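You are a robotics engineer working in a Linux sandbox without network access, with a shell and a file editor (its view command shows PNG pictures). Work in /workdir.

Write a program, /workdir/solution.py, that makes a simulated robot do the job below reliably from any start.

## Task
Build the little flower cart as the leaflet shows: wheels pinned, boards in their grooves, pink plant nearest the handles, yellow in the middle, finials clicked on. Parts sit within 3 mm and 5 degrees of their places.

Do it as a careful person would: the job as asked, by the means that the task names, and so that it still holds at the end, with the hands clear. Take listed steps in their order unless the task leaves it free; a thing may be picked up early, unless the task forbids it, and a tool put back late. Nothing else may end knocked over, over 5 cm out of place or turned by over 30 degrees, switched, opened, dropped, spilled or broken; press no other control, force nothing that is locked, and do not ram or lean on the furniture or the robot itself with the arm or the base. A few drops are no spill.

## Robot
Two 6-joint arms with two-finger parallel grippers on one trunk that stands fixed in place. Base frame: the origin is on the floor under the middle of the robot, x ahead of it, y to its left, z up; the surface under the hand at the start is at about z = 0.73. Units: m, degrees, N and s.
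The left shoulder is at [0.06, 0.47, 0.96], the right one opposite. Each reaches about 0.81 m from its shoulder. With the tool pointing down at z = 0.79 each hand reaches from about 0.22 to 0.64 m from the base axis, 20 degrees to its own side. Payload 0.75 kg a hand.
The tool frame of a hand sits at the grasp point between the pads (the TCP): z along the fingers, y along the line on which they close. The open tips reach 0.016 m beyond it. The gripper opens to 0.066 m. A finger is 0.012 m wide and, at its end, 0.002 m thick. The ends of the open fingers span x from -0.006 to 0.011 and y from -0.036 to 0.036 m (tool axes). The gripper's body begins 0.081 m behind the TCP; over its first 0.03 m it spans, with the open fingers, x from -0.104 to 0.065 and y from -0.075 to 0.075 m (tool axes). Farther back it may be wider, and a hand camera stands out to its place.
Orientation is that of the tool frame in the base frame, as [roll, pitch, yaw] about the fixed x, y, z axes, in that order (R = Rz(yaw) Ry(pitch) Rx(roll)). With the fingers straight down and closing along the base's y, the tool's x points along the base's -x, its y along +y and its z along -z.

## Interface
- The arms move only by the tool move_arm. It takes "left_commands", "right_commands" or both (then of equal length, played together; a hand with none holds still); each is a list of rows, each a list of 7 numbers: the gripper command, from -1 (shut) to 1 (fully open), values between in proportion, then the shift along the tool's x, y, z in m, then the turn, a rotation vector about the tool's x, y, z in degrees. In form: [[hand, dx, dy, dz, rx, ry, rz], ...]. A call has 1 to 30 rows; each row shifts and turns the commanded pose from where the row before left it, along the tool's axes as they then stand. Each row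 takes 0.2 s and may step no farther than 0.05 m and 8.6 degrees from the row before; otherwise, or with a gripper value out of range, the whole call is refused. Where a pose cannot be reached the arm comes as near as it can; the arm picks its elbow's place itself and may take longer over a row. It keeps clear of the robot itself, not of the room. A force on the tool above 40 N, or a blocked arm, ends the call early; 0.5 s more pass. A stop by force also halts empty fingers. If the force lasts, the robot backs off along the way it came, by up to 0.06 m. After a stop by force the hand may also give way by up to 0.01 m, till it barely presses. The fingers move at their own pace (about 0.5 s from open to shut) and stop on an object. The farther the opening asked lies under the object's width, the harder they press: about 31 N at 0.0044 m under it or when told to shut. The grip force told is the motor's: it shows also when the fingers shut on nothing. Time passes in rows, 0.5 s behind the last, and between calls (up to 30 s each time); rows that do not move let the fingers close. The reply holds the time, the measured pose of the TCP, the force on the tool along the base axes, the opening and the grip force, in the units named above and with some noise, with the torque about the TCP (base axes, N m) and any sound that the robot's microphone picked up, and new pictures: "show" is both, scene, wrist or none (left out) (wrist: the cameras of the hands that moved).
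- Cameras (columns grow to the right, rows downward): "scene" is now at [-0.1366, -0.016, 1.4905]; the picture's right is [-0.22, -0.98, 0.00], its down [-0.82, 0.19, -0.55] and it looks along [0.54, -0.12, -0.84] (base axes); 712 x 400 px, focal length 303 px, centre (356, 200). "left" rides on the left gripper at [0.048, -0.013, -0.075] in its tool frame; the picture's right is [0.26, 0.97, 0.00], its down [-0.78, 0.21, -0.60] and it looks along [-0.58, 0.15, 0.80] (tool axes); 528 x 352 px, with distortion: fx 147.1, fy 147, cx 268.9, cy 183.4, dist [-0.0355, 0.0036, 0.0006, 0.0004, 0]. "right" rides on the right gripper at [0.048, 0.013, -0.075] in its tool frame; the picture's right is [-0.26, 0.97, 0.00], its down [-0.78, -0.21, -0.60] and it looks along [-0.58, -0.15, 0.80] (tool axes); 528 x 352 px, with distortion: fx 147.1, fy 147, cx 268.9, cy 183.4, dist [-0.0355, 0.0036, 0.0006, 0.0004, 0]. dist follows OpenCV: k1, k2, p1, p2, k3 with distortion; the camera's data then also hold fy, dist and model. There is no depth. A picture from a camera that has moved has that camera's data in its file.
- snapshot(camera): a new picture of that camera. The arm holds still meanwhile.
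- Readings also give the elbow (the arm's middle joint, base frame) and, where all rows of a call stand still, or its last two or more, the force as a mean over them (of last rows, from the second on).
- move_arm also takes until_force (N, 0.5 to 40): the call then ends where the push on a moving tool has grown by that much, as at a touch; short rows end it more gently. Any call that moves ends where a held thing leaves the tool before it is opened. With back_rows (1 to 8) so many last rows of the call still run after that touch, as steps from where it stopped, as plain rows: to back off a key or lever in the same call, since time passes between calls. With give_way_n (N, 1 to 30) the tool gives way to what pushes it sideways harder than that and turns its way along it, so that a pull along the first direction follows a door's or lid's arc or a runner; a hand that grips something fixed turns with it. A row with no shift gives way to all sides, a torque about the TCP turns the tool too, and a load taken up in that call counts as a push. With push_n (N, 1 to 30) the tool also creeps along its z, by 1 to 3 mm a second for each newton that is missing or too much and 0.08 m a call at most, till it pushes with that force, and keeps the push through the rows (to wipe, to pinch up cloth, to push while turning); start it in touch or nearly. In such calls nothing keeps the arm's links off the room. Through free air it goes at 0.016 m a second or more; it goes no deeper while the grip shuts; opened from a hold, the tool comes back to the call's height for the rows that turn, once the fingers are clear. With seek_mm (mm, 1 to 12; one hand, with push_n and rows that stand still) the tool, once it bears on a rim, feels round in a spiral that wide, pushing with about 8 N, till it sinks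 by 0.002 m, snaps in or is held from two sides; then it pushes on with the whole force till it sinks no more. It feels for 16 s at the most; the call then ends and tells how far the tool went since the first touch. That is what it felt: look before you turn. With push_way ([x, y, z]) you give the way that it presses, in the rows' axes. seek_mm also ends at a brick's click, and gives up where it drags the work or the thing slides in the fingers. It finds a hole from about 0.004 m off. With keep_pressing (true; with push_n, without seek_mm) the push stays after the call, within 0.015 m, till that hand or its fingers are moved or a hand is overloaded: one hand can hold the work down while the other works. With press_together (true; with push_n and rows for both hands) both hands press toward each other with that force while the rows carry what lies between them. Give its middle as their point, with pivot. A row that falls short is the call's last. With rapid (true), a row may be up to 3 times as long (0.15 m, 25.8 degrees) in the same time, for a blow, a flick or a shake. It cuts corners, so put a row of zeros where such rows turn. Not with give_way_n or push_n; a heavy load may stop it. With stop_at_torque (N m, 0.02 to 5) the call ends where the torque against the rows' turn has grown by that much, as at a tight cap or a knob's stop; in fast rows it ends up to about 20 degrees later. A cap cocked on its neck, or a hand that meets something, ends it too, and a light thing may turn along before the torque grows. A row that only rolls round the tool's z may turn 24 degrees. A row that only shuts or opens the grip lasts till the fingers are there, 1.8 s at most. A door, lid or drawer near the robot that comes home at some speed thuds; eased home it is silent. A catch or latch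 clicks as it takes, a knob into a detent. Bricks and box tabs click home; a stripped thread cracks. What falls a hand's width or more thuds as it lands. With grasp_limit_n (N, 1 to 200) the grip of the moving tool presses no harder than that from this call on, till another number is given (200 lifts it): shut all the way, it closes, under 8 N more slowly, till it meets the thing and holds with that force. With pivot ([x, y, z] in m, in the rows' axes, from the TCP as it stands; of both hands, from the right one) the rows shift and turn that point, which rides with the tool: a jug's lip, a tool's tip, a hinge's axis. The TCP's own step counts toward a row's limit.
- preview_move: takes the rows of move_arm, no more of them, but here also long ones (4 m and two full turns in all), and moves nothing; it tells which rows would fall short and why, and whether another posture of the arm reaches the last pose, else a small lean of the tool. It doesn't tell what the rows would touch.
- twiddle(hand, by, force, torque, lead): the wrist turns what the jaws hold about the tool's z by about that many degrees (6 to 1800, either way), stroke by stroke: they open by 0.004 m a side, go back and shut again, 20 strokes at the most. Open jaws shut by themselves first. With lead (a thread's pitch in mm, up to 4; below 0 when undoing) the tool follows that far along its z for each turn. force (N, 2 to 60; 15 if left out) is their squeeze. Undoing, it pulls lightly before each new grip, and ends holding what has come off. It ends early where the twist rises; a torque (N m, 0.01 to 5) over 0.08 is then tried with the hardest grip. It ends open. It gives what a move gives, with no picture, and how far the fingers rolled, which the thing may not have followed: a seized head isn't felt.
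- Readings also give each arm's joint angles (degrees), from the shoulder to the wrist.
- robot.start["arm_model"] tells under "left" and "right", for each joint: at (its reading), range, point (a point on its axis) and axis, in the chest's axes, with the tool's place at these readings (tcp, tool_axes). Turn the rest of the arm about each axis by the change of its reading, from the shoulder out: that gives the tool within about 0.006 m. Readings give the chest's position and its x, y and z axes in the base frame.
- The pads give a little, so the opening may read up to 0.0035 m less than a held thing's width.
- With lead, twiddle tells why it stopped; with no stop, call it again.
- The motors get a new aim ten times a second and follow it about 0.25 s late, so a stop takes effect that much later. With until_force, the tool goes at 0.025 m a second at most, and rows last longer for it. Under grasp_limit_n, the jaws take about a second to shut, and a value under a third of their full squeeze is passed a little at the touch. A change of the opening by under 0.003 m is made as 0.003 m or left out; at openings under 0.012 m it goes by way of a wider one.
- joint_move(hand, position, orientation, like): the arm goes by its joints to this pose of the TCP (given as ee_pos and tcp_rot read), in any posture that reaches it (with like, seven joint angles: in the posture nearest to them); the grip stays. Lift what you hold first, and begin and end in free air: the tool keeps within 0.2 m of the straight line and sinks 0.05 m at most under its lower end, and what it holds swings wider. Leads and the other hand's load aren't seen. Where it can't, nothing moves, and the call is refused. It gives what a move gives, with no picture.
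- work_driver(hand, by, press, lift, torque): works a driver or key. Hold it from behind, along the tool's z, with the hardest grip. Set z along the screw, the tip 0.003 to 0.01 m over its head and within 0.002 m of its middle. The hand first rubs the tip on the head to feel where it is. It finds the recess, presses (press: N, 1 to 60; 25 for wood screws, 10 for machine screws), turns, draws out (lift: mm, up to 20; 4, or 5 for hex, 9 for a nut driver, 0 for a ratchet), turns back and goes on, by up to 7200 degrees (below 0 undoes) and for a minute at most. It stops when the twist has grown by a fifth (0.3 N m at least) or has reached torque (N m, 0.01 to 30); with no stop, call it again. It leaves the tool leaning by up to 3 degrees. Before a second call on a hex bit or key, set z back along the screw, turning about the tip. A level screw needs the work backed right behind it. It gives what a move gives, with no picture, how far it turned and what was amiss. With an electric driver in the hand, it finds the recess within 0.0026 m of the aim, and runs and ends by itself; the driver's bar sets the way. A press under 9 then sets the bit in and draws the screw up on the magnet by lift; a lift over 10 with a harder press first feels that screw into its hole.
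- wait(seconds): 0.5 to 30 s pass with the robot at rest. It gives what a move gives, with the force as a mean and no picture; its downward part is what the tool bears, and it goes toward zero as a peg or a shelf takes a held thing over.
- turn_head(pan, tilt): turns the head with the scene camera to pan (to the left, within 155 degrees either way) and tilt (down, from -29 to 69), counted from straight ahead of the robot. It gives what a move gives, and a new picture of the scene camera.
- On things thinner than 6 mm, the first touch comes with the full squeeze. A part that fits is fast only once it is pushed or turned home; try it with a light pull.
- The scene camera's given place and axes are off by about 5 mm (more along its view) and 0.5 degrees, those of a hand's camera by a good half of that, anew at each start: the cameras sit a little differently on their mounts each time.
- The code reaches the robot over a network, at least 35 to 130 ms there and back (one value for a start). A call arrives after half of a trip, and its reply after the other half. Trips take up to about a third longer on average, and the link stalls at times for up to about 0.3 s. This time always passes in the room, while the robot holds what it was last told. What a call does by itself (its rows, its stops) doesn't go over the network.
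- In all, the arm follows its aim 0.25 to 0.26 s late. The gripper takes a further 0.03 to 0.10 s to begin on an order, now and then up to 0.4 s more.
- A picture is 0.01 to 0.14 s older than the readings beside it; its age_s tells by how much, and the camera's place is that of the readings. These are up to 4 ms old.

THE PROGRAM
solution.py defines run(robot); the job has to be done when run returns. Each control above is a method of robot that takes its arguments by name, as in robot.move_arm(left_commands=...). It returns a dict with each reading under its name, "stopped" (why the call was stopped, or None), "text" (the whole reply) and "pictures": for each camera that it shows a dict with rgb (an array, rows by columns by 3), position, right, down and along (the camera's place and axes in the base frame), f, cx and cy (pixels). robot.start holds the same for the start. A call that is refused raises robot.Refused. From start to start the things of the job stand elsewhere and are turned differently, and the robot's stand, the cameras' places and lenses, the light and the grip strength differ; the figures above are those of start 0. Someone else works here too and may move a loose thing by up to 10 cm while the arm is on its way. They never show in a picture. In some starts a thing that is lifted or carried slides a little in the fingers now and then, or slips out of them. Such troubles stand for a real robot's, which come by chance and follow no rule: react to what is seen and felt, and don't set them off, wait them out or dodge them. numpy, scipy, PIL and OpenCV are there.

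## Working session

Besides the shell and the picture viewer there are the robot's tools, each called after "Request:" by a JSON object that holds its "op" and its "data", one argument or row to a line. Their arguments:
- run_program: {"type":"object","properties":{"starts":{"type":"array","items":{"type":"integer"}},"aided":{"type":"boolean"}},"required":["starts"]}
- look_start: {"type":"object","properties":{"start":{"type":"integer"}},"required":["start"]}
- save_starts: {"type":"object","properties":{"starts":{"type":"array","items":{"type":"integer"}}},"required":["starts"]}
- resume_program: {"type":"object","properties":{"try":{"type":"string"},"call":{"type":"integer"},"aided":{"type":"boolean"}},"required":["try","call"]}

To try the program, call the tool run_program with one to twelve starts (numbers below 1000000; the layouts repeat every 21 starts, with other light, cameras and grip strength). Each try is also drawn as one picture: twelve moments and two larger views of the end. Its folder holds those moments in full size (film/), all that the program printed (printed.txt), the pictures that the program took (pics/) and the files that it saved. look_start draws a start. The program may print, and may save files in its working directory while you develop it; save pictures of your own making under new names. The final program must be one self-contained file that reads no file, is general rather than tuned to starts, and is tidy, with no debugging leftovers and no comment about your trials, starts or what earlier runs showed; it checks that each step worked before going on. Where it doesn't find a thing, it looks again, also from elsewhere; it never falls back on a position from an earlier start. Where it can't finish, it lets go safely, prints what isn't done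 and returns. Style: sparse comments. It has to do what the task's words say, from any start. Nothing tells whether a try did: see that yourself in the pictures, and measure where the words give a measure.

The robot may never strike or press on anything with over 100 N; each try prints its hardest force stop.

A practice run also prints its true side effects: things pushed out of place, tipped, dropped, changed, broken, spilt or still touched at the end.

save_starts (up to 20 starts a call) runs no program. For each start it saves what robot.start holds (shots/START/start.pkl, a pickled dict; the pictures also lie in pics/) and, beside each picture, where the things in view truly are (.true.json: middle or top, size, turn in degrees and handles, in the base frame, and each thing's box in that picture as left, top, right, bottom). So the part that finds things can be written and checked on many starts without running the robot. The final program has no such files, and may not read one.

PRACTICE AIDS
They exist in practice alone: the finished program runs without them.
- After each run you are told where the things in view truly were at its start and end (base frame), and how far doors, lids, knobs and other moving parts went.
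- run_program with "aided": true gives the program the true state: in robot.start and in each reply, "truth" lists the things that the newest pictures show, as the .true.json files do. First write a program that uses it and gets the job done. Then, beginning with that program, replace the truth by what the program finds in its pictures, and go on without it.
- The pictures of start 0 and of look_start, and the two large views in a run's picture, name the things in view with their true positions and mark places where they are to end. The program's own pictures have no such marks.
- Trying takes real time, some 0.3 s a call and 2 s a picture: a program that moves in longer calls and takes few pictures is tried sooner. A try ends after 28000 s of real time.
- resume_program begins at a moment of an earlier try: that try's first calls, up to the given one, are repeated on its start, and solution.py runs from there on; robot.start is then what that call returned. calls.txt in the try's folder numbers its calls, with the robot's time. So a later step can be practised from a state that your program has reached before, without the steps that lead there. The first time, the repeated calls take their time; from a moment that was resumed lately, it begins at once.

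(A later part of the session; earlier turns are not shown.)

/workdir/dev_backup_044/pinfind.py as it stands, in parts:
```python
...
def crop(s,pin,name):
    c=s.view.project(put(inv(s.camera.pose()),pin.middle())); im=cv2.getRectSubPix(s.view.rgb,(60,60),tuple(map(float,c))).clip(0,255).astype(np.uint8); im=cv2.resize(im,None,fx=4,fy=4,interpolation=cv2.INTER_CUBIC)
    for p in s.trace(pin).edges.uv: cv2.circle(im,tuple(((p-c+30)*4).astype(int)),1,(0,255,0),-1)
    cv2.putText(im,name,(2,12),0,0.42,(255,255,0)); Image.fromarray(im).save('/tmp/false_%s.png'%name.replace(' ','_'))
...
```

```bash
cd /workdir && cat dev/50_arm.py
```

```text
# ---------------------------------------------------------------- the arms

UPPER, FORE, HAND, KINK = np.hypot(0.3, 0.06), 0.3, 0.1997, np.arctan2(0.06, 0.3) / DEG
LOWEST, HIGHEST = np.array([[-150, -90, 27, -120, 14, -168], [150, 68.8, 165, 120, 118, 168]])
LEEWAY = np.array([3, 1.3, 3, 3, 3, 3])
LEVER = np.array([9, 9, 6, 3.5, 3.5, 1.5]) * MM
SAG = np.array([0, 1.92, 1.5, 7.2, 4.4, 0])
PAD, WIDEST, SQUEEZE = np.array([3.4, 0, 16]) * MM, 0.066, 0.0045


class Trouble(Exception):
    """A step did not work out; it may be tried anew."""


class Missing(Trouble):
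    """A search of the whole table has not turned up a part."""


class Halted(Trouble):
    """The robot ended a move early."""


def chain(shoulder, q):
    """Each joint's axis and place, and the tool's pose."""
    A = rz(q[0])
    elbow = shoulder + A @ ry(q[1] + KINK)[:, 2] * UPPER
    B = A @ ry(q[1] + q[2] - 90)
    wrist = elbow + B[:, 0] * FORE
    C = B @ rx(q[3]) @ ry(q[4])
    axes = np.array([EZ, A[:, 1], A[:, 1], B[:, 0], C[:, 1], C[:, 0]])
    return axes, np.array([shoulder, shoulder, elbow, wrist, wrist, wrist]), pose(wrist + C[:, 0] * HAND, C @ rx(q[5]) @ ry(90))


def solve(shoulder, T):
    """The joint angles for poses of the tool, with the wrist bent downward; NaN where it is too far."""
    x, y, z, p = np.moveaxis(T[..., :3, :], -1, 0)
    w = p - z * HAND - shoulder
    d = np.linalg.norm(w, axis=-1)
    d = np.where((d > 0.1) & (d < UPPER + FORE), d, np.nan)
    lean = np.arccos(w[..., 2] / d) - np.arccos((UPPER ** 2 + d * d - FORE ** 2) / (2 * UPPER * d))
    bend = np.arccos((d * d - UPPER ** 2 - FORE ** 2) / (2 * UPPER * FORE))
    side = unit(cross(EZ, w))
    ahead = cross(side, EZ) * np.sin(lean + bend)[..., None] + EZ * np.cos(lean + bend)[..., None]
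    zs, zu, za, ya, xa = ((a * b).sum(-1) for a, b in ((z, side), (z, cross(ahead, side)), (z, ahead), (y, ahead), (x, ahead)))
    return np.stack([np.arctan2(w[..., 1], w[..., 0]), lean - KINK * DEG, bend + KINK * DEG,
                     np.arctan2(zs, -zu), np.arccos(np.clip(za, -1, 1)), np.arctan2(ya, -xa)], -1) / DEG


def told_pose(reply, side):
    return pose(reply[side + '_ee_pos'], Rotation.from_euler('xyz', reply[side + '_tcp_rot'], degrees=True).as_matrix())


class Servo:
    """How far the joints stay behind their orders, from weight and friction; refined with every free move."""

    def __init__(self):
        self.k, self.P = np.zeros(13), np.diag([0.05] * 12 + [0.02]) ** 2

    def weigh(self, sigma):
        self.k[12] = self.P[12] = self.P[:, 12] = 0
        self.P[12, 12] = sigma ** 2

    def terms(self, q, way):
        axes, places, T = chain(np.zeros(3), q)
        arm = -cross(axes, places[3] + 0.06 * T[:3, 2] - places)[:, 2]
        upper = 0.55 * np.hypot(*places[2, :2]) * np.sign(q[1] + KINK) * np.eye(6)[1]
        give = way * (0, 1.19, 0, 0, 0, 0) - SAG
        newton = -cross(axes, T[:3, 3] - places)[:, 2] * give / 13
        return give * (arm + upper) + way * (0.15, 0.13, 0.41, 0.14, 0.19, 0.2), np.c_[np.eye(6), np.diag(way), newton]

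    def lag(self, q, way):
        usual, H = self.terms(q, way)
        return usual + H @ self.k

    def learn(self, q, way, lag):
        axes, places, T = chain(np.zeros(3), q)
        scatter = np.linalg.solve(np.c_[cross(axes, T[:3, 3] - places), axes].T, np.diag(sigmas(0.35, 0.15))) / DEG
        H, surprise = self.terms(q, way)[1], lag - self.lag(q, way)
        self.P[:6, :6] += np.eye(6) * 0.006 ** 2
        S = H @ self.P @ H.T + scatter @ scatter.T + np.diag(np.where(abs(way) < 1, 1, 0.03) ** 2)
        K = np.linalg.solve(S, H @ self.P).T
        if surprise @ np.linalg.solve(S, surprise) < 40:
            self.k, self.P = self.k + K @ surprise, self.P - K @ S @ K.T


class Arm:
    """An arm whose true posture is its reading plus estimated offsets."""

    DRIFT = sigmas(1.0, 0.3)

    def __init__(self, world, robot, side):
        self.world, self.robot, self.side = world, robot, side
        s = 1 if side == 'left' else -1
        self.signs = np.array([-s, 1, 1, -s, 1, -s])
        self.shoulder = np.array([0.06, s * 0.47, 0.96])
        self.offsets, self.drift = np.zeros(6), np.zeros(6)
        self.k_offsets, self.k_drift = world.allot(np.array([1.0, 1.0, 1.2, 3, 3, 3]) * DEG), world.allot(self.DRIFT)
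        axes = [[s * 0.2566, -0.7755, -0.5769], [0.9665, s * 0.2049, s * 0.1544], [0, -0.5972, 0.8021]]
        self.mount = pose((0.048, -s * 0.013, -0.075), Rotation.from_matrix(axes).as_matrix())
        self.camera = Thing(world, side, None, self, self.mount, sigmas(2.5, 0.4))
        self.palm = Thing(world, 'palm', PALM, self, pose())
        self.fingers = [Thing(world, 'finger', shape, self, pose()) for shape in FINGERS]
        self.load = self.grasp = self.q = self.command = None
        self.grip, self.mishaps, self.view = 1.0, 0, View(robot.start['pictures'][side])
        self.servo, self.way = Servo(), np.zeros(6)
        self.read(robot.start)
        world.arms.append(self)

    def read(self, reply):
        self.gap = reply[self.side + '_finger_gap']
        for s, finger in zip((-1, 1), self.fingers):
            finger.T = pose((0, s * self.gap / 2, 0))
        self.stands_at(told_pose(reply, self.side), np.delete(reply[self.side + '_joint angles'], 2) * self.signs)

    def stands_at(self, T, roughly=None):
        q = solve(self.shoulder, T)
        if roughly is not None and not abs(q - roughly).max() < 5:
            q = roughly
        kept = 1 if self.q is None else np.exp(-np.linalg.norm((q - self.q) * LEVER) / 0.4)
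        P, k = self.world.P, self.k_drift
        P[k] *= kept
        P[:, k] *= kept
        P[k, k] += np.diag(self.DRIFT ** 2) * (1 - kept ** 2)
        self.q, self.drift, self.known = q, self.drift * kept, None

    def amend(self, d):
        self.offsets = self.offsets + d[self.k_offsets] / DEG
        self.drift, self.known = self.drift + d[self.k_drift], None

    def unsettle(self):
        for k, sigma in ((self.k_offsets, np.array([0.3, 0.3, 0.3, 1, 1, 1]) * DEG), (self.k_drift, self.DRIFT * 1.5)):
            self.world.P[k, k] += np.diag(sigma ** 2)
        self.camera.loosen(sigmas(0.5, 0.1))

    def posture(self):
        return self.q + self.offsets

    def tool(self, posture):
        return nudged(chain(self.shoulder, posture)[2], self.drift)

    def pose(self):
        if self.known is None:
            self.known = self.tool(self.posture())
        return self.known

    def jacobian(self):
        axes, places, T = chain(self.shoulder, self.posture())
        J = np.zeros((6, World.SIZE))
        J[:, self.k_offsets] = np.c_[cross(axes, T[:3, 3] - places), axes].T
        J[:, self.k_drift] = np.eye(6)
        return J

    def postures(self, tools):
        """The postures for true poses of the tool."""
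        T = tools.copy()
        T[..., :3, :3], T[..., :3, 3] = turn(-self.drift[3:]) @ T[..., :3, :3], T[..., :3, 3] - self.drift[:3]
        return solve(self.shoulder, T)

    def reach(self, T):
        q = self.postures(T)
        return q if ((q > LOWEST - 5) & (q - self.offsets < HIGHEST + LEEWAY)).all() else None

    def strain(self, tools):
        """How awkward poses of the tool are; infinite if out of reach."""
        q = self.postures(tools)
        over = np.maximum(LOWEST + (10, 10, 16, 50, 22, 25) - q, q - HIGHEST + (10, 12, 10, 50, 15, 25))
        cost = np.maximum(0, over) ** 2 @ (0.01, 0.01, 0.004, 0.0004, 0.003, 0.002) + (q[..., 5] / 200) ** 2
        return np.where(((q > LOWEST) & (q - self.offsets < HIGHEST)).all(-1), cost + 3 * (1 + tools[..., 2, 2]), np.inf)

    def links(self, posture):
        _, places, _ = chain(self.shoulder, posture)
        return [(LINK, pose(a, frame(b - a))) for a, b in (places[1:3], places[2:4])]

    def bodies(self, T):
        """The hand and the links with the tool at T."""
        posture = self.reach(T)
        return [(t.shape, T @ t.T) for t in (self.palm, *self.fingers)] + ([] if posture is None else self.links(posture))

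    def beads(self):
        return hand_beads(self.gap, self.load and (self.load.shape, self.load.T))

    def call(self, control, **arguments):
        try:
            reply = getattr(self.robot, control)(**arguments)
        except self.robot.Refused as refusal:
            self.world.berth = min(self.world.berth + 0.005, 0.04)
            raise Trouble(f'{self.side} arm: {refusal}')
        for arm in self.world.arms:
            arm.read(reply)
        self.world.snaps += 'snap' in reply['text'].partition('heard:')[2].partition('\n')[0]
        if reply['stopped']:
            self.command = None
            raise Halted(f'{self.side} arm: {reply["stopped"]}')
        return reply

    def rows(self, rows):
        return self.call('move_arm', **{self.side + '_commands': rows})

    def order(self, command):
        T = chain(self.shoulder, command)[2]
        self.call('joint_move', hand=self.side, position=T[:3, 3].tolist(), like=np.insert(command * self.signs, 2, 0).tolist(),
                  orientation=Rotation.from_matrix(T[:3, :3]).as_euler('xyz', degrees=True).tolist())
        self.command = command

    def relax(self):
        """Orders the arm to where it is, so that it neither presses nor creeps."""
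        self.way = np.zeros(6)
        self.order(self.q + self.servo.lag(self.q, self.way))

    def step(self, posture, free=True):
        """A short move to a true posture. Friction is taken up first in the joints that turn back."""
        target = posture - self.offsets
        way = np.clip((target - self.q) * LEVER / 0.0003, -1, 1)
        if (abs(way - self.way) * (0, 1, 0.5, 0, 0, 0)).max() > 0.8:
            self.order(self.q + self.servo.lag(self.q, way * (0, 0.75, 0.5, 0, 0, 0)))
        self.way = way
        self.order(target + self.servo.lag(target, way))
        if free:
            self.servo.learn(target, way, self.command - self.q)

    def follow(self, postures):
        """A long move through true postures, one a row."""
        if self.command is None:
            self.command = self.q
            self.relax()
        targets, rows = np.array(postures) - self.offsets, []
        ways = np.clip(np.diff([self.q, *targets], axis=0) * LEVER / 0.0003, -1, 1)
        A = chain(self.shoulder, self.command)[2]
        for target, way in zip([self.q, *targets[:-1]], [ways[0], *ways[:-1]]):
            d = offset(A, chain(self.shoulder, target + self.servo.lag(target, way))[2])
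            n = int(max(np.linalg.norm(d[:3]) / 0.048, np.linalg.norm(d[3:]) / DEG / 8.3)) + 1
            steps = [inv(nudged(A, d * i / n)) @ nudged(A, d * (i + 1) / n) for i in range(n)]
            rows += [[self.grip, *step[:3, 3].tolist(), *(rotvec(step) / DEG).tolist()] for step in steps]
            A, self.way = nudged(A, d), way
        for i in range(0, len(rows), 30):
            self.rows(rows[i:i + 30])
        self.step(postures[-1])

    def glide(self, T, stride=0.012, free=True):
        """Goes straight to a true pose of the tool, in steps."""
        A = self.pose()
        d = offset(A, T)
        n = int(max(np.linalg.norm(d[:3]), 0.15 * np.linalg.norm(d[3:])) / stride) + 1
        postures = [self.reach(nudged(A, d * (i + 1) / n)) for i in range(n)]
        if any(q is None for q in postures):
            raise Trouble(f'the {self.side} arm cannot reach so far')
        for q in postures:
            self.step(q, free)

    def press(self, posture, newtons):
        """Bears straight down on what the fingers touch in this posture."""
        axes, places, T = chain(self.shoulder, posture)
        target, give = posture - self.offsets, -cross(axes, T[:3, 3] - places)[:, 2] * SAG / 13 * newtons
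        self.way = np.clip(give * LEVER / 0.0003, -1, 1)
        self.order(target + self.servo.lag(target, self.way) + give)

    def miss(self, T, points):
        """How far points on the tool are from where they would be at the pose T."""
        return put(T, points) - put(self.pose(), points)

    def check_hold(self):
        part = self.load
        if self.gap < 0.0015:
            self.load, part.awry = None, True
            part.lose()
            self.servo.weigh(0.02)
            raise Trouble(f'the {part.name} slipped out')
        if self.gap < self.grasp.width - SQUEEZE:
            part.awry = True
            raise Trouble(f'the {part.name} has slid in the fingers')

    def jaws(self, gap):
        self.grip = float(np.clip(2 * gap / WIDEST - 1, -1, 1))
        self.rows([[self.grip, 0, 0, 0, 0, 0, 0]])

    def open_wide(self):
        if self.grip < 1 and not self.load:
            self.jaws(WIDEST)
```

```bash
cd /workdir && sed -n 489,575p runs/045_start108/log.txt | cut -c1-230
```

```text
#1759 2318s STEP 15 cpu 358
  @1760 scene: (wheel 0.71) (board 0.59) (chassi 0.18) (finial 0.00) (finial 0.00)
#1769 2345s find finial [517.5 -10.1 738.6 | -0.0 81.0 -74.8]
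  @1769 right: f0.82 {no 0.50>0.51} wheelR 0.69/83~0.7 !chassi 0.40/116~0.6 pink 0.47/51~0.7 yellow 0.49/64~0.7 purple 0.51/37~0.6 !wheel 0.36/111~0.6 side 0.66/19~0.7 side 0.59/119~0.7 tail 0.60/15~0.7 ; <finial [4.7, 4.7, 1.8, 1
#1776 2367s find finial [496.0 496.0 738.6 | -0.0 81.0 -35.7]
  @1776 left: f0.97 <finial [6.1, 5.9, 0.8, 0.7]> finial 0.80/25~0.4 ; (finial 0.70)
#1776 2367s TAKE finial left cost 1.9 g2 skew 0 [496.0 496.0 738.6 | -0.0 81.0 -35.7] tilt 33 48
  @1781 left: f1.00 {no 0.62>0.64} boardR 0.62/184~1.9 ; finial 0.87/25~1.1 ; (finial 0.70)
#1792 2384s gap 16.5
#1797 2396s STOP stopped in row 8 (left hand): the held thing left the tool; the commanded pose is now the measured one
#1797 2396s SOUND ['heard: thud']
  @1787 left: f1.00 {no 0.57>0.55} boardR 0.57/168~0.7 ; finial 0.88/25~0.2 ; (finial 0.69)
#1797 2396s RECOVER left arm: stopped in row 8 (left hand): the held thing left the tool; the commanded pose is now the measured one
#1804 2408s TRUTH ball finial [587.,55.,739.] -55.0
#1804 2408s TRUTH ball finial [579.,37.,739.] 56.0
#1804 2408s find finial [572.4 45.1 738.6 | -0.0 81.0 -119.9]
  @1804 scene: (wheel 0.69) (board 0.62) (chassi 0.21) (finial 0.00) finial 0.41/16~2.5 ; (finial 0.53)
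  @1805 scene: (wheel 0.69) (board 0.62) (chassi 0.20) (finial 0.00) (finial 0.53)
#1810 2424s find finial False
  @1810 left: f0.99 <finial [4.1, 4.0, 1.0, 1.0, 0.7, 0.9]> finial 0.63/25~0.4 ; <finial [5.0, 2.0, 1.1]> finial 0.77/24~0.2 ;
#1818 2452s find finial False
  @1818 right: f0.86 wheelR 0.88/52~0.9 boardR 0.91/209~1.0 chassi 0.42/113~0.6 pink 0.53/28~0.8 !wheel 0.35/84~0.6 !pole 0.33/18~0.7 side 0.47/30~0.7 tail 0.63/34~0.7 ; <finial [3.0, 3.2, 1.4, 1.4, 1.4, 2.0]> finial 0.45/24~0.3 ;
#1822 2467s find finial [574.0 47.3 738.6 | 0.0 81.0 -120.0]
  @1822 scene: (wheel 0.70) (board 0.62) (chassi 0.19) (finial 0.00) !finial 0.38/16~1.7 ; (finial 0.46)
#1827 2480s find finial False
  @1827 left: f0.99 wheelR 0.92/204~2.5 chassi 0.70/23~1.3 !wheel 0.28/97~1.6 ; <finial [2.4, 3.0, 0.7, 1.1, 1.5, 1.2]> finial 0.50/25~0.0 ; <finial [3.9, 1.1, 1.3, 3.9, 1.5, 2.1]> finial 0.59/23~0.8 ;
#1835 2508s find finial False
  @1835 right: f0.84 wheelR 0.80/56~0.5 boardR 0.91/213~0.9 chassi 0.45/116~0.4 pink 0.53/26~0.5 !wheel 0.36/82~0.3 !pole 0.39/18~0.5 side 0.47/27~0.3 tail 0.69/35~0.5 ; <finial [3.6, 3.4, 0.5, 0.3, 0.4, 1.0]> finial 0.65/25~0.4 ;
#1839 2523s find finial [574.0 47.3 738.6 | 0.0 81.0 -120.0]
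  @1839 scene: (wheel 0.70) (board 0.62) (chassi 0.20) (finial 0.00) !finial 0.34/16~2.3 ; (finial 0.51)
#1844 2537s find finial False
  @1844 left: f1.00 wheelR 0.90/209~2.5 chassi 0.77/23~1.1 !wheel 0.34/95~1.5 ; <finial [1.9, 1.9, 1.0, 0.4, 1.5, 1.4]> !finial 0.38/24~0.5 ; <finial [1.2, 1.4, 2.6, 2.1, 4.8, 3.5]> finial 0.63/23~0.5 ;
#1848 2546s find finial False
  @1848 left: f1.00 wheelR 0.95/40~0.5 ; <finial [3.9, 0.8, 0.8]> finial 0.57/24~0.6 ; <finial [1.5, 2.1, 6.0]> finial 0.99/22~0.4 ;
#1852 2554s find finial False
  @1852 left: f0.94 wheelR 0.96/203~1.8 chassi 0.57/49~0.9 !wheel 0.38/83~1.1 side 0.88/32~0.8 ; <finial [2.8, 2.5, 0.8, 0.7, 1.2, 0.9]> finial 0.53/19~0.4 ; <finial [3.4, 1.1, 1.6]> finial 0.62/19~0.3 ;
#1860 2580s find finial False
  @1860 right: f0.88 wheelR 0.79/115~0.4 ; <finial [2.8, 1.4, 1.3, 1.2, 0.6, 1.1]> finial 0.62/21~0.7 ; <finial [3.5, 0.8, 1.4]> finial 0.69/21~0.7 ;
#1864 2587s find finial False
  @1864 right: f0.98 {no 0.46>0.48} wheelR 0.96/83~0.6 !chassi 0.37/94~0.2 !wheel 0.13/134~0.3 side 0.50/45~0.4 ; <finial [2.2, 1.1, 1.5, 1.0, 1.0, 0.7]> finial 0.64/13~0.9 ;
#1872 2612s find finial False
  @1872 left: f1.00 {no 0.65>0.64} chassi 0.62/84~1.2 !wheel 0.40/50~1.1 side 0.99/37~1.1 ; <finial [1.4, 0.6, 0.7]> !finial 0.38/19~1.7 ;
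#1876 2621s find finial False
  @1876 left: f0.94 boardR 0.83/143~0.3 chassi 0.47/137~0.4 pink 0.60/33~0.3 !wheel 0.39/14~0.5 pole 0.81/7~0.3 side 0.59/54~0.5 tail 0.86/32~0.4 ; finial 0.51/19~0.5 ; <finial [1.2, 3.8, 1.6]> finial 0.62/18~0.5 ;
#1884 2644s find finial False
  @1884 right: f0.95 wheelR 0.83/212~0.1 ; <finial [1.7, 0.8]> !finial 0.35/17~1.0 ; !finial 0.25/9~1.1 ;
#1889 2655s find finial False
  @1889 right: f1.00 wheelR 0.95/187~0.6 ;
#1894 2670s find finial False
  @1894 right: f0.95 boardR 1.00/31~2.0 canopy 1.00/245~0.8 !chassi 0.36/133~1.0 pink 0.72/37~1.1 yellow 0.49/40~1.0 purple 0.49/46~0.8 wheel 0.54/89~0.8 side 0.81/166~0.9 tail 0.53/31~1.2 ;
#1903 2696s find finial False
  @1903 left: f0.99 boardR 0.92/197~1.7 chassi 0.58/126~1.7 !pink 0.08/14~1.2 pole 0.71/23~0.9 side 0.59/8~1.4 side 0.92/5~1.3 tail 0.71/40~1.0 ;
#1908 2708s find finial False
  @1908 left: f1.00 boardR 0.70/99~1.0 ;
#1916 2730s find finial False
  @1916 right: f1.00 wheelR 0.99/43~0.7 chassi 0.64/66~0.8 pole 0.73/13~0.6 ;
#1923 2747s find finial False
  @1923 left: f1.00 boardR 0.78/425~1.4 ;
#1927 2754s find finial False
#1934 2772s TRUTH leaflet [824.,-715.,863.] -90.0
  @1927 left: f1.00 boardR 0.90/272~0.3 ;
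#1934 2772s find finial False
  @1934 right: f0.97 wheelR 0.97/34~1.6 ;
#1938 2780s find finial False
  @1938 right: f0.94 wheelR 0.90/16~0.6 ;
#1942 2787s find finial [568.9 36.6 742.0 | -0.0 -0.0 8.0]
  @1942 right: f1.00 wheelR 0.95/132~1.1 chassi 0.73/38~1.1 wheel 0.79/12~1.0 pole 0.63/11~0.8 side 0.47/16~1.1 ; <finial [0.4, 1.4]> !finial 0.30/18~2.8 ; finial 0.57/17~1.1 ; (finial 0.25)
#1942 2787s TAKE finial left cost 0.9 g5 skew 0 [568.9 36.6 742.0 | -0.0 -0.0 8.0] tilt 24 24
  @1950 left: f0.93 wheelR 0.99/41~0.7 ; {no 0.66>0.74} finial 0.66/25~4.9 ; (finial 0.72)
#1957 2813s gap 0.0
  @1954 left: f0.94 wheelR 0.93/36~0.2 ; {no 0.47>0.55} finial 0.47/26~0.7 ; (finial 0.64)
#1963 2818s RECOVER missed the finial
#1970 2834s TRUTH ball finial [599.,57.,739.] -61.0
#1970 2834s TRUTH ball finial [420.,30.,739.] -37.0
#1970 2834s find finial [591.5 59.6 738.6 | 0.0 81.0 -142.6]
  @1970 scene: (wheel 0.70) (board 0.61) (chassi 0.18) (finial 0.00) (finial -0.78) finial 1.00/16~0.5 ; (finial 0.28)
  @1971 scene: (wheel 0.70) (board 0.62) (chassi 0.18) (finial 0.00) (finial 0.26)
#1976 2849s find finial [592.1 60.2 738.6 | -0.0 81.0 -146.1]
  @1976 left: f0.99 wheelR 0.92/189~2.0 chassi 0.69/20~1.0 !wheel 0.30/51~1.2 ; <finial [3.9, 4.5, 2.6, 1.6, 1.9, 2.3]> finial 0.71/24~0.3 ; (finial 0.78)
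#1976 2849s TAKE finial right cost 3.6 g1 skew 0 [516.9 -9.9 738.6 | -0.0 81.0 -74.7] tilt 27 56
  @1985 right: f0.99 {no 0.61>0.62} wheelR 0.94/159~0.3 chassi 0.45/92~0.6 !wheel 0.34/209~0.5 side 0.94/53~0.6 ; {no 0.00>0.00} !finial 0.00/26~0.0 ; (finial -0.97)
#1985 2877s RECOVER the finial is not where it was
  @1992 scene: (wheel 0.70) (board 0.61) (chassi 0.19) (finial 0.00) (finial 0.29)
  @1993 scene: (wheel 0.70) (board 0.62) (chassi 0.18) (finial 0.00) (finial 0.28)
#1998 2908s find finial False
  @1998 right: f0.90 {no 0.59>0.66} wheelR 0.72/115~0.7 boardR 0.87/47~1.2 !chassi 0.31/99~0.6 side 0.47/38~0.5 ;
#2002 2917s find finial False
```

```bash
cd /workdir && cat dev/45_search.py; cat dev/ov.py
```

```text
# ---------------------------------------------------------------- reading one picture

def unlike(seen, expected, shiny=False):
    """From 0 to 1, how little two log colours agree."""
    d = seen - expected
    light, tint = d.mean(-1), expected.std(-1) * 1.73
    hue = ((d * d).sum(-1) - 3 * light ** 2) / (0.06 + (0.15 + 0.12 * shiny) * tint) ** 2
    return 1 - np.exp(-0.5 * (hue + (light / (0.3 + 0.4 * shiny)) ** 2))


def dimmed(colour):
    """A log colour in deep shade."""
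    return np.log(0.4 * np.exp(colour) + 15)


def on_bench(points):
    return (abs(points[..., 0] - 0.54) < 0.34) & (abs(points[..., 1] - 0.07) < 0.58)


FALLEN, PROPPED = 40, 50  # the costs of ways to lie that come only of a fall


class Rest:
    """A way to lie on the table, the same again after `period` degrees, with the cost of putting a part down so."""

    def __init__(self, R, period, cost=0):
        self.R, self.period, self.cost = R, period, cost

    def poses(self, shape, step, level=0):
        height = TABLE + level - (shape.hull @ self.R.T)[:, 2].min()
        return [pose((0, 0, height), rz(yaw) @ self.R) for yaw in range(0, self.period, step)]


ROUND_ABOUT = np.array([rz(a)[:2, 0] for a in range(0, 360, 6)])


def lattice(xs, ys):
    return np.stack(np.meshgrid(xs, ys), -1).reshape(-1, 2)


class Sight:
    """A picture compared with the model of the world."""

    def __init__(self, world, camera, view):
        self.world, self.camera, self.view = world, camera, view
        self.found, self.amiss, self.moved = [], [], []

    def log(self):
        pixels = lattice(*(np.arange(5, n, 10) for n in self.view.size))
        far, colour, _, _ = self.cast(pixels)
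        bare = pixels[(colour == GREY) & on_bench(self.eye() + self.rays(pixels) * far[:, None])]
        return np.log(self.view.rgb * self.balance(bare) + 25).astype(np.float32)

    def balance(self, bare):
        """A smooth gain that turns the bare table grey."""
        def terms(pixels):
            u, v = ((pixels - bare.mean(0)) / self.view.size[0] * 4).T
            return np.c_[np.ones_like(u), np.tanh(u), np.tanh(v), np.tanh(u * u)]

        if len(bare) < 60:
            return self.camera.gain
        gains, A = np.log(COLOURS[GREY] / (self.view.sample(self.view.rgb, bare) + 1)), terms(bare)
        k = np.r_[[np.median(gains, 0)], np.zeros((3, 3))]
        self.camera.gain = np.exp(k[0])
        for _ in range(4):
            w = np.exp(-((gains - A @ k) ** 2).sum(1) / 0.06)
            k = np.linalg.solve((A.T * w) @ A + np.diag([1e-3, 1, 1, 1]) * (0.02 * w.sum() + 1), (A.T * w) @ gains)
        return np.exp(terms(lattice(*map(np.arange, self.view.size))) @ k).reshape(self.view.rgb.shape)

    def eye(self):
        return self.camera.pose()[:3, 3]

    def rays(self, pixels):
        return self.view.rays(pixels) @ self.camera.pose()[:3, :3].T

    def cast(self, pixels, without=()):
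        return cast(self.world.bodies(without), self.eye(), self.rays(pixels))

    def trace(self, *things):
        solids, camera = self.world.solids(), self.camera
        J = np.concatenate([node.jacobian() for node in (camera, *things)])
        rough = [sigmas(0.12, 0.06 + 0.003 / t.shape.radius) * (3 if isinstance(t.parent, Thing) else 1) for t in things]
        noise = np.diag(np.concatenate([sigmas(0.05, 0.04), *rough]) ** 2)
        riders = [i for i, t in enumerate(solids) if camera.parent and t.rides_on(camera.parent)]
        wanted, spread = list(map(solids.index, things)), J @ self.world.P @ J.T + noise
        fit = Fit(self.view, camera.pose(), self.world.bodies(), wanted, spread, riders)
        fit.J, fit.noise = J, noise
        return fit

    def fit(self, *things, doubting=()):
        """Fits the things' edges, corrects the world by them and returns those that were found.

        After a poor match it tries again, less sure of those in `doubting`.
        """
        fit = self.trace(*things).run()
        if doubting and fit.seen > 10 and fit.match < 0.66:
            kept = self.world.P.copy()
            for node in doubting:
                node.unsettle()
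            bold = self.trace(*things).run()
            if bold.good.any() and bold.match > fit.match + 0.05 + 2 / fit.seen and bold.score > 1.15 * fit.score + 2:
                fit = bold
            else:
                self.world.P = kept
        if fit.good.any():
            self.world.correct(fit.J, fit.noise, fit.y, fit.after)
        found = list(itertools.compress(things, fit.good))
        self.found += found
        self.amiss += [t for t, seen, match in zip(things, fit.edges.seen, fit.matches)
                       if seen > (55 if t.shape.radius > 0.09 else 15) and match < 0.2]
        return found

    def assume(self, thing, trust=1.0):
        """Takes the picture to show a thing where it is expected."""
        fit = self.trace(thing)
        self.world.correct(fit.J, fit.noise, fit.y, fit.foreseen(trust))

    def presence(self, thing):
        """From -1 (its place looks empty) to 1 (it looks as it should); 0 also if that cannot be seen."""
        points = put(inv(self.camera.pose()) @ thing.pose(), thing.shape.hull)
        if (points[:, 2] < 0.01).all():
            return 0.0
        uv = np.clip(self.view.project(points[points[:, 2] > 0.01]), 1, self.view.size - 2)
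        pixels = lattice(*np.linspace(uv.min(0), uv.max(0), 30).T)
        _, colour, normal, which = self.cast(pixels)
        k = which == self.world.solids().index(thing)
        if not k.any():
            return 0.0
        behind = self.cast(pixels[k], [thing])[1:3]
        there, gone, seen = shade(colour[k], normal[k]), shade(*behind), self.view.sample(self.log, pixels[k])
        tinted, shiny = np.ptp(seen, axis=1) > 0.3, colour[k] == BRASS
        plain = ((seen.mean(1) > np.log(60)) | tinted) & (colour[k] != behind[0])
        room = (unlike(there, gone) * plain).sum() + 4 * 900 / (np.ptp(uv, axis=0).prod() + 1)
        against = [np.minimum(unlike(seen, x, gloss), np.where(tinted, unlike(seen, dimmed(x), gloss), 1))
                   for x, gloss in ((gone, False), (there, shiny))]
        return ((against[0] - against[1]) * plain).sum() / room

    def around(self, thing):
        """The shares of a ring round a small thing that are hidden, and that show more of its colour."""
        middle = put(inv(self.camera.pose()) @ thing.pose(), thing.shape.centre)
        ring = middle + ROUND_ABOUT @ frame(middle)[:, :2].T * (thing.shape.radius + 0.004)
        pixels = self.view.project(ring)
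        _, colour, normal, _ = self.cast(pixels, [thing])
        hidden, seen, own = (colour == BLACK) | ~self.view.shows(ring), self.view.sample(self.log, pixels), thing.shape.colour[0]
        alike = unlike(seen, shade(own, 0.6 * EZ), own == BRASS) < unlike(seen, shade(colour, normal)) - 0.2
        return hidden.mean(), (alike & ~hidden).mean()


class Search:
    """Looks in a picture for what the known bodies do not explain."""

    def __init__(self, sight):
        self.view, self.log, self.eye, self.rays = sight.view, sight.log, sight.eye(), sight.rays
        size = tuple(int(n) for n in self.view.size)
        pixels = lattice(*(np.arange(0.5, n, 2) for n in size))
        far, colour, normal, which = sight.cast(pixels)
        printed = np.isin(which, [i for i, thing in enumerate(sight.world.solids()) if thing.shape is LEAFLET])
        bench = on_bench(self.eye + self.rays(pixels) * far[:, None]) & (colour != BLACK) & ~printed
        maps = far, bench, colour == GREY, shade(colour, normal)
        self.far, self.bench, self.bare, expected = (
            cv2.resize(x.reshape(size[1] // 2, size[0] // 2, -1).astype(np.float32), size, interpolation=cv2.INTER_NEAREST)
            for x in maps)
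        shadows = expected - 0.35, *(np.roll(expected, by, (0, 1)) for by in ((2, 0), (-2, 0), (0, 2), (0, -2)))
        self.odd = np.min([unlike(self.log, x) for x in (expected, *shadows)], 0)

    def at_height(self, pixel, z):
        ray = self.rays(pixel)
        return self.eye + ray * (z - self.eye[2]) / min(ray[2], -0.05)

    def strangers(self):
        """Boxes round whatever else stands on the table, each as tall as it could be."""
        odd = cv2.morphologyEx((self.odd * self.bench * self.bare > 0.5).astype(np.uint8), cv2.MORPH_OPEN, np.ones((4, 4)))
        count, labels = cv2.connectedComponents(odd)
        boxes = []
        for label in range(1, count):
            x, y, z = np.transpose([self.at_height(pixel, TABLE) for pixel in np.argwhere(labels == label)[::3, ::-1]]) / MM
            if min(np.ptp(x), np.ptp(y)) > 35:
                boxes.append(Shape([box(UNKNOWN, (x.min(), x.max()), (y.min(), y.max()), (z[0], z[0] + min(np.ptp(x), 120)))]))
        return boxes

    def seeds(self, colours, radius, count):
        """Pixels at the middle of unexplained patches of these colours and about this size."""
        off_colour = np.min([unlike(self.log, shade(c, 0.6 * EZ), c == BRASS) for c in colours], 0)
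        self.hued = np.maximum(self.odd - off_colour, 0).astype(np.float32)
        reach = self.view.f[0] * radius / np.percentile(self.far[self.bench > 0], 30)
        near, wide = (cv2.GaussianBlur(self.hued, (0, 0), max(1.0, reach / 3) * k) for k in (1, 2.5))
        blobs, seeds = (near - (1.5 if radius < 0.03 else 0.5) * wide) * self.bench, []
        while len(seeds) < count and blobs.max() > 0.01:
            v, u = np.unravel_index(blobs.argmax(), blobs.shape)
            seeds.append(np.array([u, v], float))
            cv2.circle(blobs, (int(u), int(v)), int(reach * 0.8) + 3, 0, -1)
        return seeds

    def rate(self, parts, T, pixel, span):
        """Slides a picture of the parts, turned and raised as by T, about a pixel. Returns the best (quality, pixel, pose)."""
        shape = parts[0][0]
        centre = put(T, shape.centre)
        middle = self.at_height(pixel, centre[2])
        size = min(self.view.f[0] * shape.radius / np.linalg.norm(middle - self.eye), 150)
        stride = max(size / 16, 0.7)
        grid = lattice(*[np.arange(-22, 23) * stride] * 2)
        placed = shifted(T, middle - centre)
        depth, colour, normal, which = cast([(s, placed @ U) for s, U in parts], self.eye, self.rays(pixel + grid))
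        mask = (which >= 0).reshape(45, 45).astype(np.uint8)
        gap, band = (2 * int(px / stride + 0.7) + 1 for px in (0.8 + size / 30, 2.8 + size / 7))
        ring = cv2.dilate(mask, np.ones((band, band))) > cv2.dilate(mask, np.ones((gap, gap)))
        inner, outer = (k[::len(k) // n + 1] for k, n in ((np.flatnonzero(mask), 250), (np.flatnonzero(ring), 100)))
        if not len(inner) or not len(outer):
            return -1.0, pixel, placed
        shifts = pixel + lattice(*[np.linspace(-1, 1, 11) * (span * size + 1)] * 2)
        at, sample = shifts[:, None] + grid[inner], self.view.sample
        shown = (sample(self.far, at) > depth[inner] - 0.01) & ((at > 0) & (at < self.view.size - 1)).all(-1)
        gain = sample(self.odd, at) - unlike(sample(self.log, at), shade(colour[inner], normal[inner]), colour[inner] == BRASS)
        quality = (gain * shown).sum(1) / np.maximum(shown.sum(1), 0.6 * len(inner))
        around = shifts[:, None] + grid[outer]
        quality -= (0.3 * sample(self.odd, around) + 0.4 * sample(self.hued, around)).mean(1) * ring.sum() / mask.sum()
        best = quality.argmax()
        return quality[best], shifts[best], shifted(T, self.at_height(shifts[best], centre[2]) - centre)

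    def find(self, parts, rests, near=None, least=0, supports=()):
        """Likely poses of the parts, as (quality, pose, rest), the best first. The first part carries the others.

        It lies on the table or on one of the supports (thing, height).
        """
        found, shape = [], parts[0][0]
        colours = {int(c) for part, _ in parts for c in part.colour} - {DARK, WHITE} or {WHITE}
        for seed in self.seeds(colours, shape.radius, 6 if shape.radius > 0.1 else 10):
            levels = [0] + [height for thing, height in supports
                            if thing.distance(self.at_height(seed, TABLE + height)) < shape.radius / 2]
            for level, rest in itertools.product(levels, rests):
                if near is not None and np.linalg.norm(self.at_height(seed, TABLE + level)[:2] - near[:2]) > 0.05 + shape.radius:
                    continue
                quality, pixel, T = max((self.rate(parts, T, seed, 0.5) for T in rest.poses(shape, 15, level)),
                                        key=lambda r: r[0])
                for step in (8, 4) if quality > -0.1 else ():
                    quality, pixel, T = max((self.rate(parts, pose(R=rz(yaw)) @ T, pixel, step / 50)
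                                             for yaw in (0, -step, step)), key=lambda r: r[0])
                if quality > least and on_bench(T[:3, 3]):
                    found.append((quality, T, rest))
        return sorted(found, key=lambda r: -r[0])
"""ov.py RUN n1 n2 ... [crop=x0,y0,x1,y1] [scale=s] [raw=1] -> pics/a.png"""
import sys,glob,numpy as np
from PIL import Image, ImageDraw
o=dict(a.split('=') for a in sys.argv[2:] if '=' in a); d=glob.glob('/workdir/runs/%s*'%sys.argv[1])[0]; ims=[]
for n in [a for a in sys.argv[2:] if '=' not in a]:
    if 'raw' in o:
        f=glob.glob(d+'/pics/%03d_*.png'%int(n))[0]; im=Image.open(f).convert('RGB'); im=im.resize((im.width*2,im.height*2),Image.BICUBIC)
        if 'scene' not in f: im=im.rotate(180)
    else: im=Image.open(d+'/o%04d.jpg'%int(n))
    if 'crop' in o: im=im.crop(tuple(map(int,o['crop'].split(','))))
    s=float(o.get('scale',1)); im=im.resize((int(im.width*s),int(im.height*s)),Image.BICUBIC); ImageDraw.Draw(im).text((4,4),n,fill=(255,255,0)); ims.append(im)
c=int(o.get('cols',2)); w,h=max(i.width for i in ims),max(i.height for i in ims); S=Image.new('RGB',(w*min(c,len(ims)),h*((len(ims)+c-1)//c)))
for k,i in enumerate(ims): S.paste(i,(k%c*w,k//c*h))
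S.save('/workdir/pics/a.png')
```

```bash
cd /workdir && cat > dev/mont.py <<'E'
"""mont.py RUN n... [cols=] [scale=] -> pics/a.png from the program's own pictures"""
import sys,glob,os
from PIL import Image, ImageDraw
o=dict(a.split('=') for a in sys.argv[2:] if '=' in a); d=glob.glob('/workdir/runs/%s*'%sys.argv[1])[0]; ims=[]
for n in [a for a in sys.argv[2:] if '=' not in a]:
    f=glob.glob(d+'/pics/%03d_*.png'%int(n))[0]; im=Image.open(f).convert('RGB')
    if 'scene' not in f: im=im.rotate(180)
    else: im=im.crop((92,24,620,376))
    s=float(o.get('scale',1)); im=im.resize((int(im.width*s),int(im.height*s)),Image.BICUBIC); ImageDraw.Draw(im).text((4,4),os.path.basename(f),fill=(255,255,0)); ims.append(im)
c=int(o.get('cols',3)); w,h=max(i.width for i in ims),max(i.height for i in ims); S=Image.new('RGB',(w*min(c,len(ims)),h*((len(ims)+c-1)//c)))
for k,i in enumerate(ims): S.paste(i,(k%c*w,k//c*h))
S.save('/workdir/pics/a.png')
E
ls runs/044_start109/pics/*.png | xargs -n1 basename | sort -n | tail -90 | tr '\n' ' '; echo; grep -c . runs/044_start109/calls.txt; grep -n "snapshot" runs/044_start109/calls.txt | tail -90 | awk '{printf "%s@%s ", $1,$2}' | sed 's/[0-9]*://g'; cat dev/lib.py
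```

```text
1264_left.png 1268_scene.png 1273_left.png 1277_left.png 1281_left.png 1289_right.png 1299_left.png 1304_left.png 1309_left.png 1317_right.png 1321_right.png 1329_left.png 1334_left.png 1339_left.png 1350_left.png 1367_scene.png 1368_scene.png 1373_left.png 1378_left.png 1383_left.png 1390_scene.png 1391_scene.png 1396_left.png 1402_left.png 1406_scene.png 1411_left.png 1417_left.png 1421_scene.png 1426_left.png 1430_left.png 1434_left.png 1438_left.png 1442_left.png 1448_left.png 1453_left.png 1457_left.png 1466_right.png 1470_right.png 1478_left.png 1482_left.png 1486_left.png 1490_left.png 1494_left.png 1504_right.png 1508_right.png 1513_right.png 1517_right.png 1525_left.png 1530_left.png 1535_left.png 1541_left.png 1545_left.png 1553_right.png 1560_left.png 1565_left.png 1573_right.png 1577_right.png 1581_right.png 1586_scene.png 1587_scene.png 1592_left.png 1596_left.png 1600_scene.png 1605_left.png 1609_left.png 1613_scene.png 1618_left.png 1623_left.png 1628_left.png 1632_left.png 1637_left.png 1642_left.png 1646_left.png 1654_right.png 1662_left.png 1668_left.png 1672_left.png 1676_left.png 1680_left.png 1685_left.png 1694_right.png 1699_right.png 1706_left.png 1711_left.png 1715_left.png 1723_right.png 1730_left.png 1737_right.png 1741_right.png 1745_right.png 
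1682
1206@1547.5 1210@1560.6 1215@1574.8 1219@1584.1 1223@1589.9 1231@1617.4 1240@1646.2 1245@1658.0 1250@1669.1 1258@1692.6 1262@1703.1 1270@1726.3 1274@1734.3 1279@1740.7 1290@1751.0 1307@1777.1 1308@1780.1 1313@1793.5 1318@1815.4 1323@1819.7 1330@1837.6 1331@1838.7 1336@1851.1 1342@1866.7 1346@1881.4 1351@1894.4 1357@1909.1 1361@1922.4 1366@1935.6 1370@1943.6 1374@1955.2 1378@1966.0 1382@1977.6 1388@1992.1 1393@2002.4 1397@2010.7 1405@2038.0 1409@2045.1 1417@2071.6 1421@2080.9 1425@2088.4 1429@2095.3 1433@2102.8 1442@2132.2 1446@2142.5 1451@2150.1 1455@2157.1 1463@2179.3 1468@2195.3 1473@2206.2 1479@2221.8 1483@2231.0 1490@2247.6 1497@2263.2 1502@2276.0 1510@2301.3 1514@2308.1 1518@2314.9 1523@2324.9 1524@2325.9 1529@2338.4 1533@2345.9 1537@2358.3 1542@2371.4 1546@2378.7 1550@2391.0 1555@2404.1 1560@2412.7 1565@2425.3 1569@2432.9 1574@2444.6 1579@2454.5 1583@2462.8 1591@2487.7 1599@2514.8 1604@2526.0 1608@2535.6 1612@2542.7 1616@2552.5 1621@2566.9 1630@2595.3 1635@2606.1 1642@2624.2 1647@2635.9 1651@2644.6 1658@2662.3 1665@2677.9 1672@2694.2 1676@2701.6 1680@2708.0 import sys, json, glob, pickle, time
from PIL import Image
SRC=sorted(glob.glob('/workdir/dev/[0-9][0-9]_*.py'))
for f in SRC: exec(compile(open(f).read(),f,'exec'))
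def load(path):
    d=json.load(open(path[:-4]+'.json')); d['rgb']=np.array(Image.open(path).convert('RGB')); v=View(d); v.path=path; return v
def render(view,cam,bodies):
    W,H=view.size; u,v=np.meshgrid(np.arange(W),np.arange(H)); rays=view.rays(np.stack([u,v],-1).reshape(-1,2))@cam[:3,:3].T
    out=[]
    for k in range(0,len(rays),20000):
        t,c,n,w=cast(bodies,cam[:3,3],rays[k:k+20000]); out.append(COLOURS[c]*(0.68+0.32*n[:,2:]+0.08*n[:,:1]))
    return np.concatenate(out).reshape(H,W,3).astype(np.uint8)
def overlay(view,Es,sc=3,crop=True,pad=15,flip=True):
    """Es: list of (uv, normal, residual or None)"""
    im=cv2.resize(view.rgb.clip(0,255).astype(np.uint8),None,fx=sc,fy=sc,interpolation=cv2.INTER_CUBIC)
    for uv,nn,res in Es:
        for k,(p,n) in enumerate(zip(uv,nn)):
            t=np.array([n[1],-n[0]])*0.6; a=((p+0.5-t)*sc-0.5)*16; b=((p+0.5+t)*sc-0.5)*16
            col=(0,255,255) if res is None else ((0,255,0) if abs(res[k])<0.5 else (255,255,0) if abs(res[k])<1.0 else (255,0,255))
            cv2.line(im,tuple(int(x) for x in a),tuple(int(x) for x in b),col,1,cv2.LINE_AA,4)
    uv=np.concatenate([e[0] for e in Es]) if Es else []
    if crop is True and len(uv):
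        lo=np.maximum(uv.min(0)-pad,0).astype(int)*sc; hi=(uv.max(0)+pad).astype(int)*sc; im=im[lo[1]:hi[1],lo[0]:hi[0]]
    elif isinstance(crop,tuple): im=im[crop[1]*sc:crop[3]*sc,crop[0]*sc:crop[2]*sc]
    return im[::-1,::-1] if view.size[0]==528 and flip else im
def fitE(f):
    if f.seen<=2: return (np.zeros((0,2)),np.zeros((0,2)),None)
    return (f.pixels(f.y)[0],f.edges.normal,np.where(f.like>0.04,f.miss,9) if getattr(f,'good',True) else None)
def sheet(ims,out,W=1900):
    rows=[[]]
    for i in ims:
        if rows[-1] and sum(j.shape[1] for j in rows[-1])+i.shape[1]>W: rows.append([])
        rows[-1].append(i)
    S=np.zeros((sum(max(j.shape[0] for j in r) for r in rows),max(sum(j.shape[1] for j in r) for r in rows),3),np.uint8); y=0
    for r in rows:
        x=0
        for j in r: S[y:y+j.shape[0],x:x+j.shape[1]]=j; x+=j.shape[1]
        y+=max(j.shape[0] for j in r)
    Image.fromarray(S).save(out)
def show(T): return '[%.4f %.4f %.4f | %.1f %.1f %.1f]'%(*T[:3,3],*Rotation.from_matrix(T[:3,:3]).as_euler('xyz',degrees=True))
```

```bash
cd /workdir && python dev/mont.py 044_start109 1334 1339 1350 1367 1373 1378 1383 1390 1396 1402 1406 1411 && sed -n 1270,1332p runs/044_start109/calls.txt | awk '{printf "%s:%s:%s ", $1,$2,$4}'
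```

```text
1270:1726.3:snapshot 1271:1732.3:move_arm 1272:1733.1:joint_move 1273:1734.2:wait 1274:1734.3:snapshot 1275:1736.1:move_arm 1276:1738.7:move_arm 1277:1739.5:joint_move 1278:1740.6:wait 1279:1740.7:snapshot 1280:1742.3:joint_move 1281:1743.2:joint_move 1282:1744.0:joint_move 1283:1745.0:joint_move 1284:1746.0:joint_move 1285:1747.0:joint_move 1286:1748.0:joint_move 1287:1748.9:joint_move 1288:1749.8:joint_move 1289:1750.9:wait 1290:1751.0:snapshot 1291:1752.4:joint_move 1292:1753.3:joint_move 1293:1754.2:joint_move 1294:1755.1:joint_move 1295:1755.9:joint_move 1296:1757.1:joint_move 1297:1758.7:wait 1298:1759.5:joint_move 1299:1760.3:joint_move 1300:1761.2:joint_move 1301:1762.0:joint_move 1302:1763.5:wait 1303:1770.3:move_arm 1304:1774.8:move_arm 1305:1775.6:joint_move 1306:1777.0:move_arm 1307:1777.1:snapshot 1308:1780.1:snapshot 1309:1787.3:move_arm 1310:1791.5:move_arm 1311:1792.3:joint_move 1312:1793.4:wait 1313:1793.5:snapshot 1314:1809.8:move_arm 1315:1813.5:move_arm 1316:1814.3:joint_move 1317:1815.4:wait 1318:1815.4:snapshot 1319:1816.9:joint_move 1320:1817.7:joint_move 1321:1818.5:joint_move 1322:1819.6:wait 1323:1819.7:snapshot 1324:1823.2:wait 1325:1824.8:wait 1326:1831.5:move_arm 1327:1835.3:move_arm 1328:1836.1:joint_move 1329:1837.5:move_arm 1330:1837.6:snapshot 1331:1838.7:snapshot 1332:1845.8:move_arm 
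```

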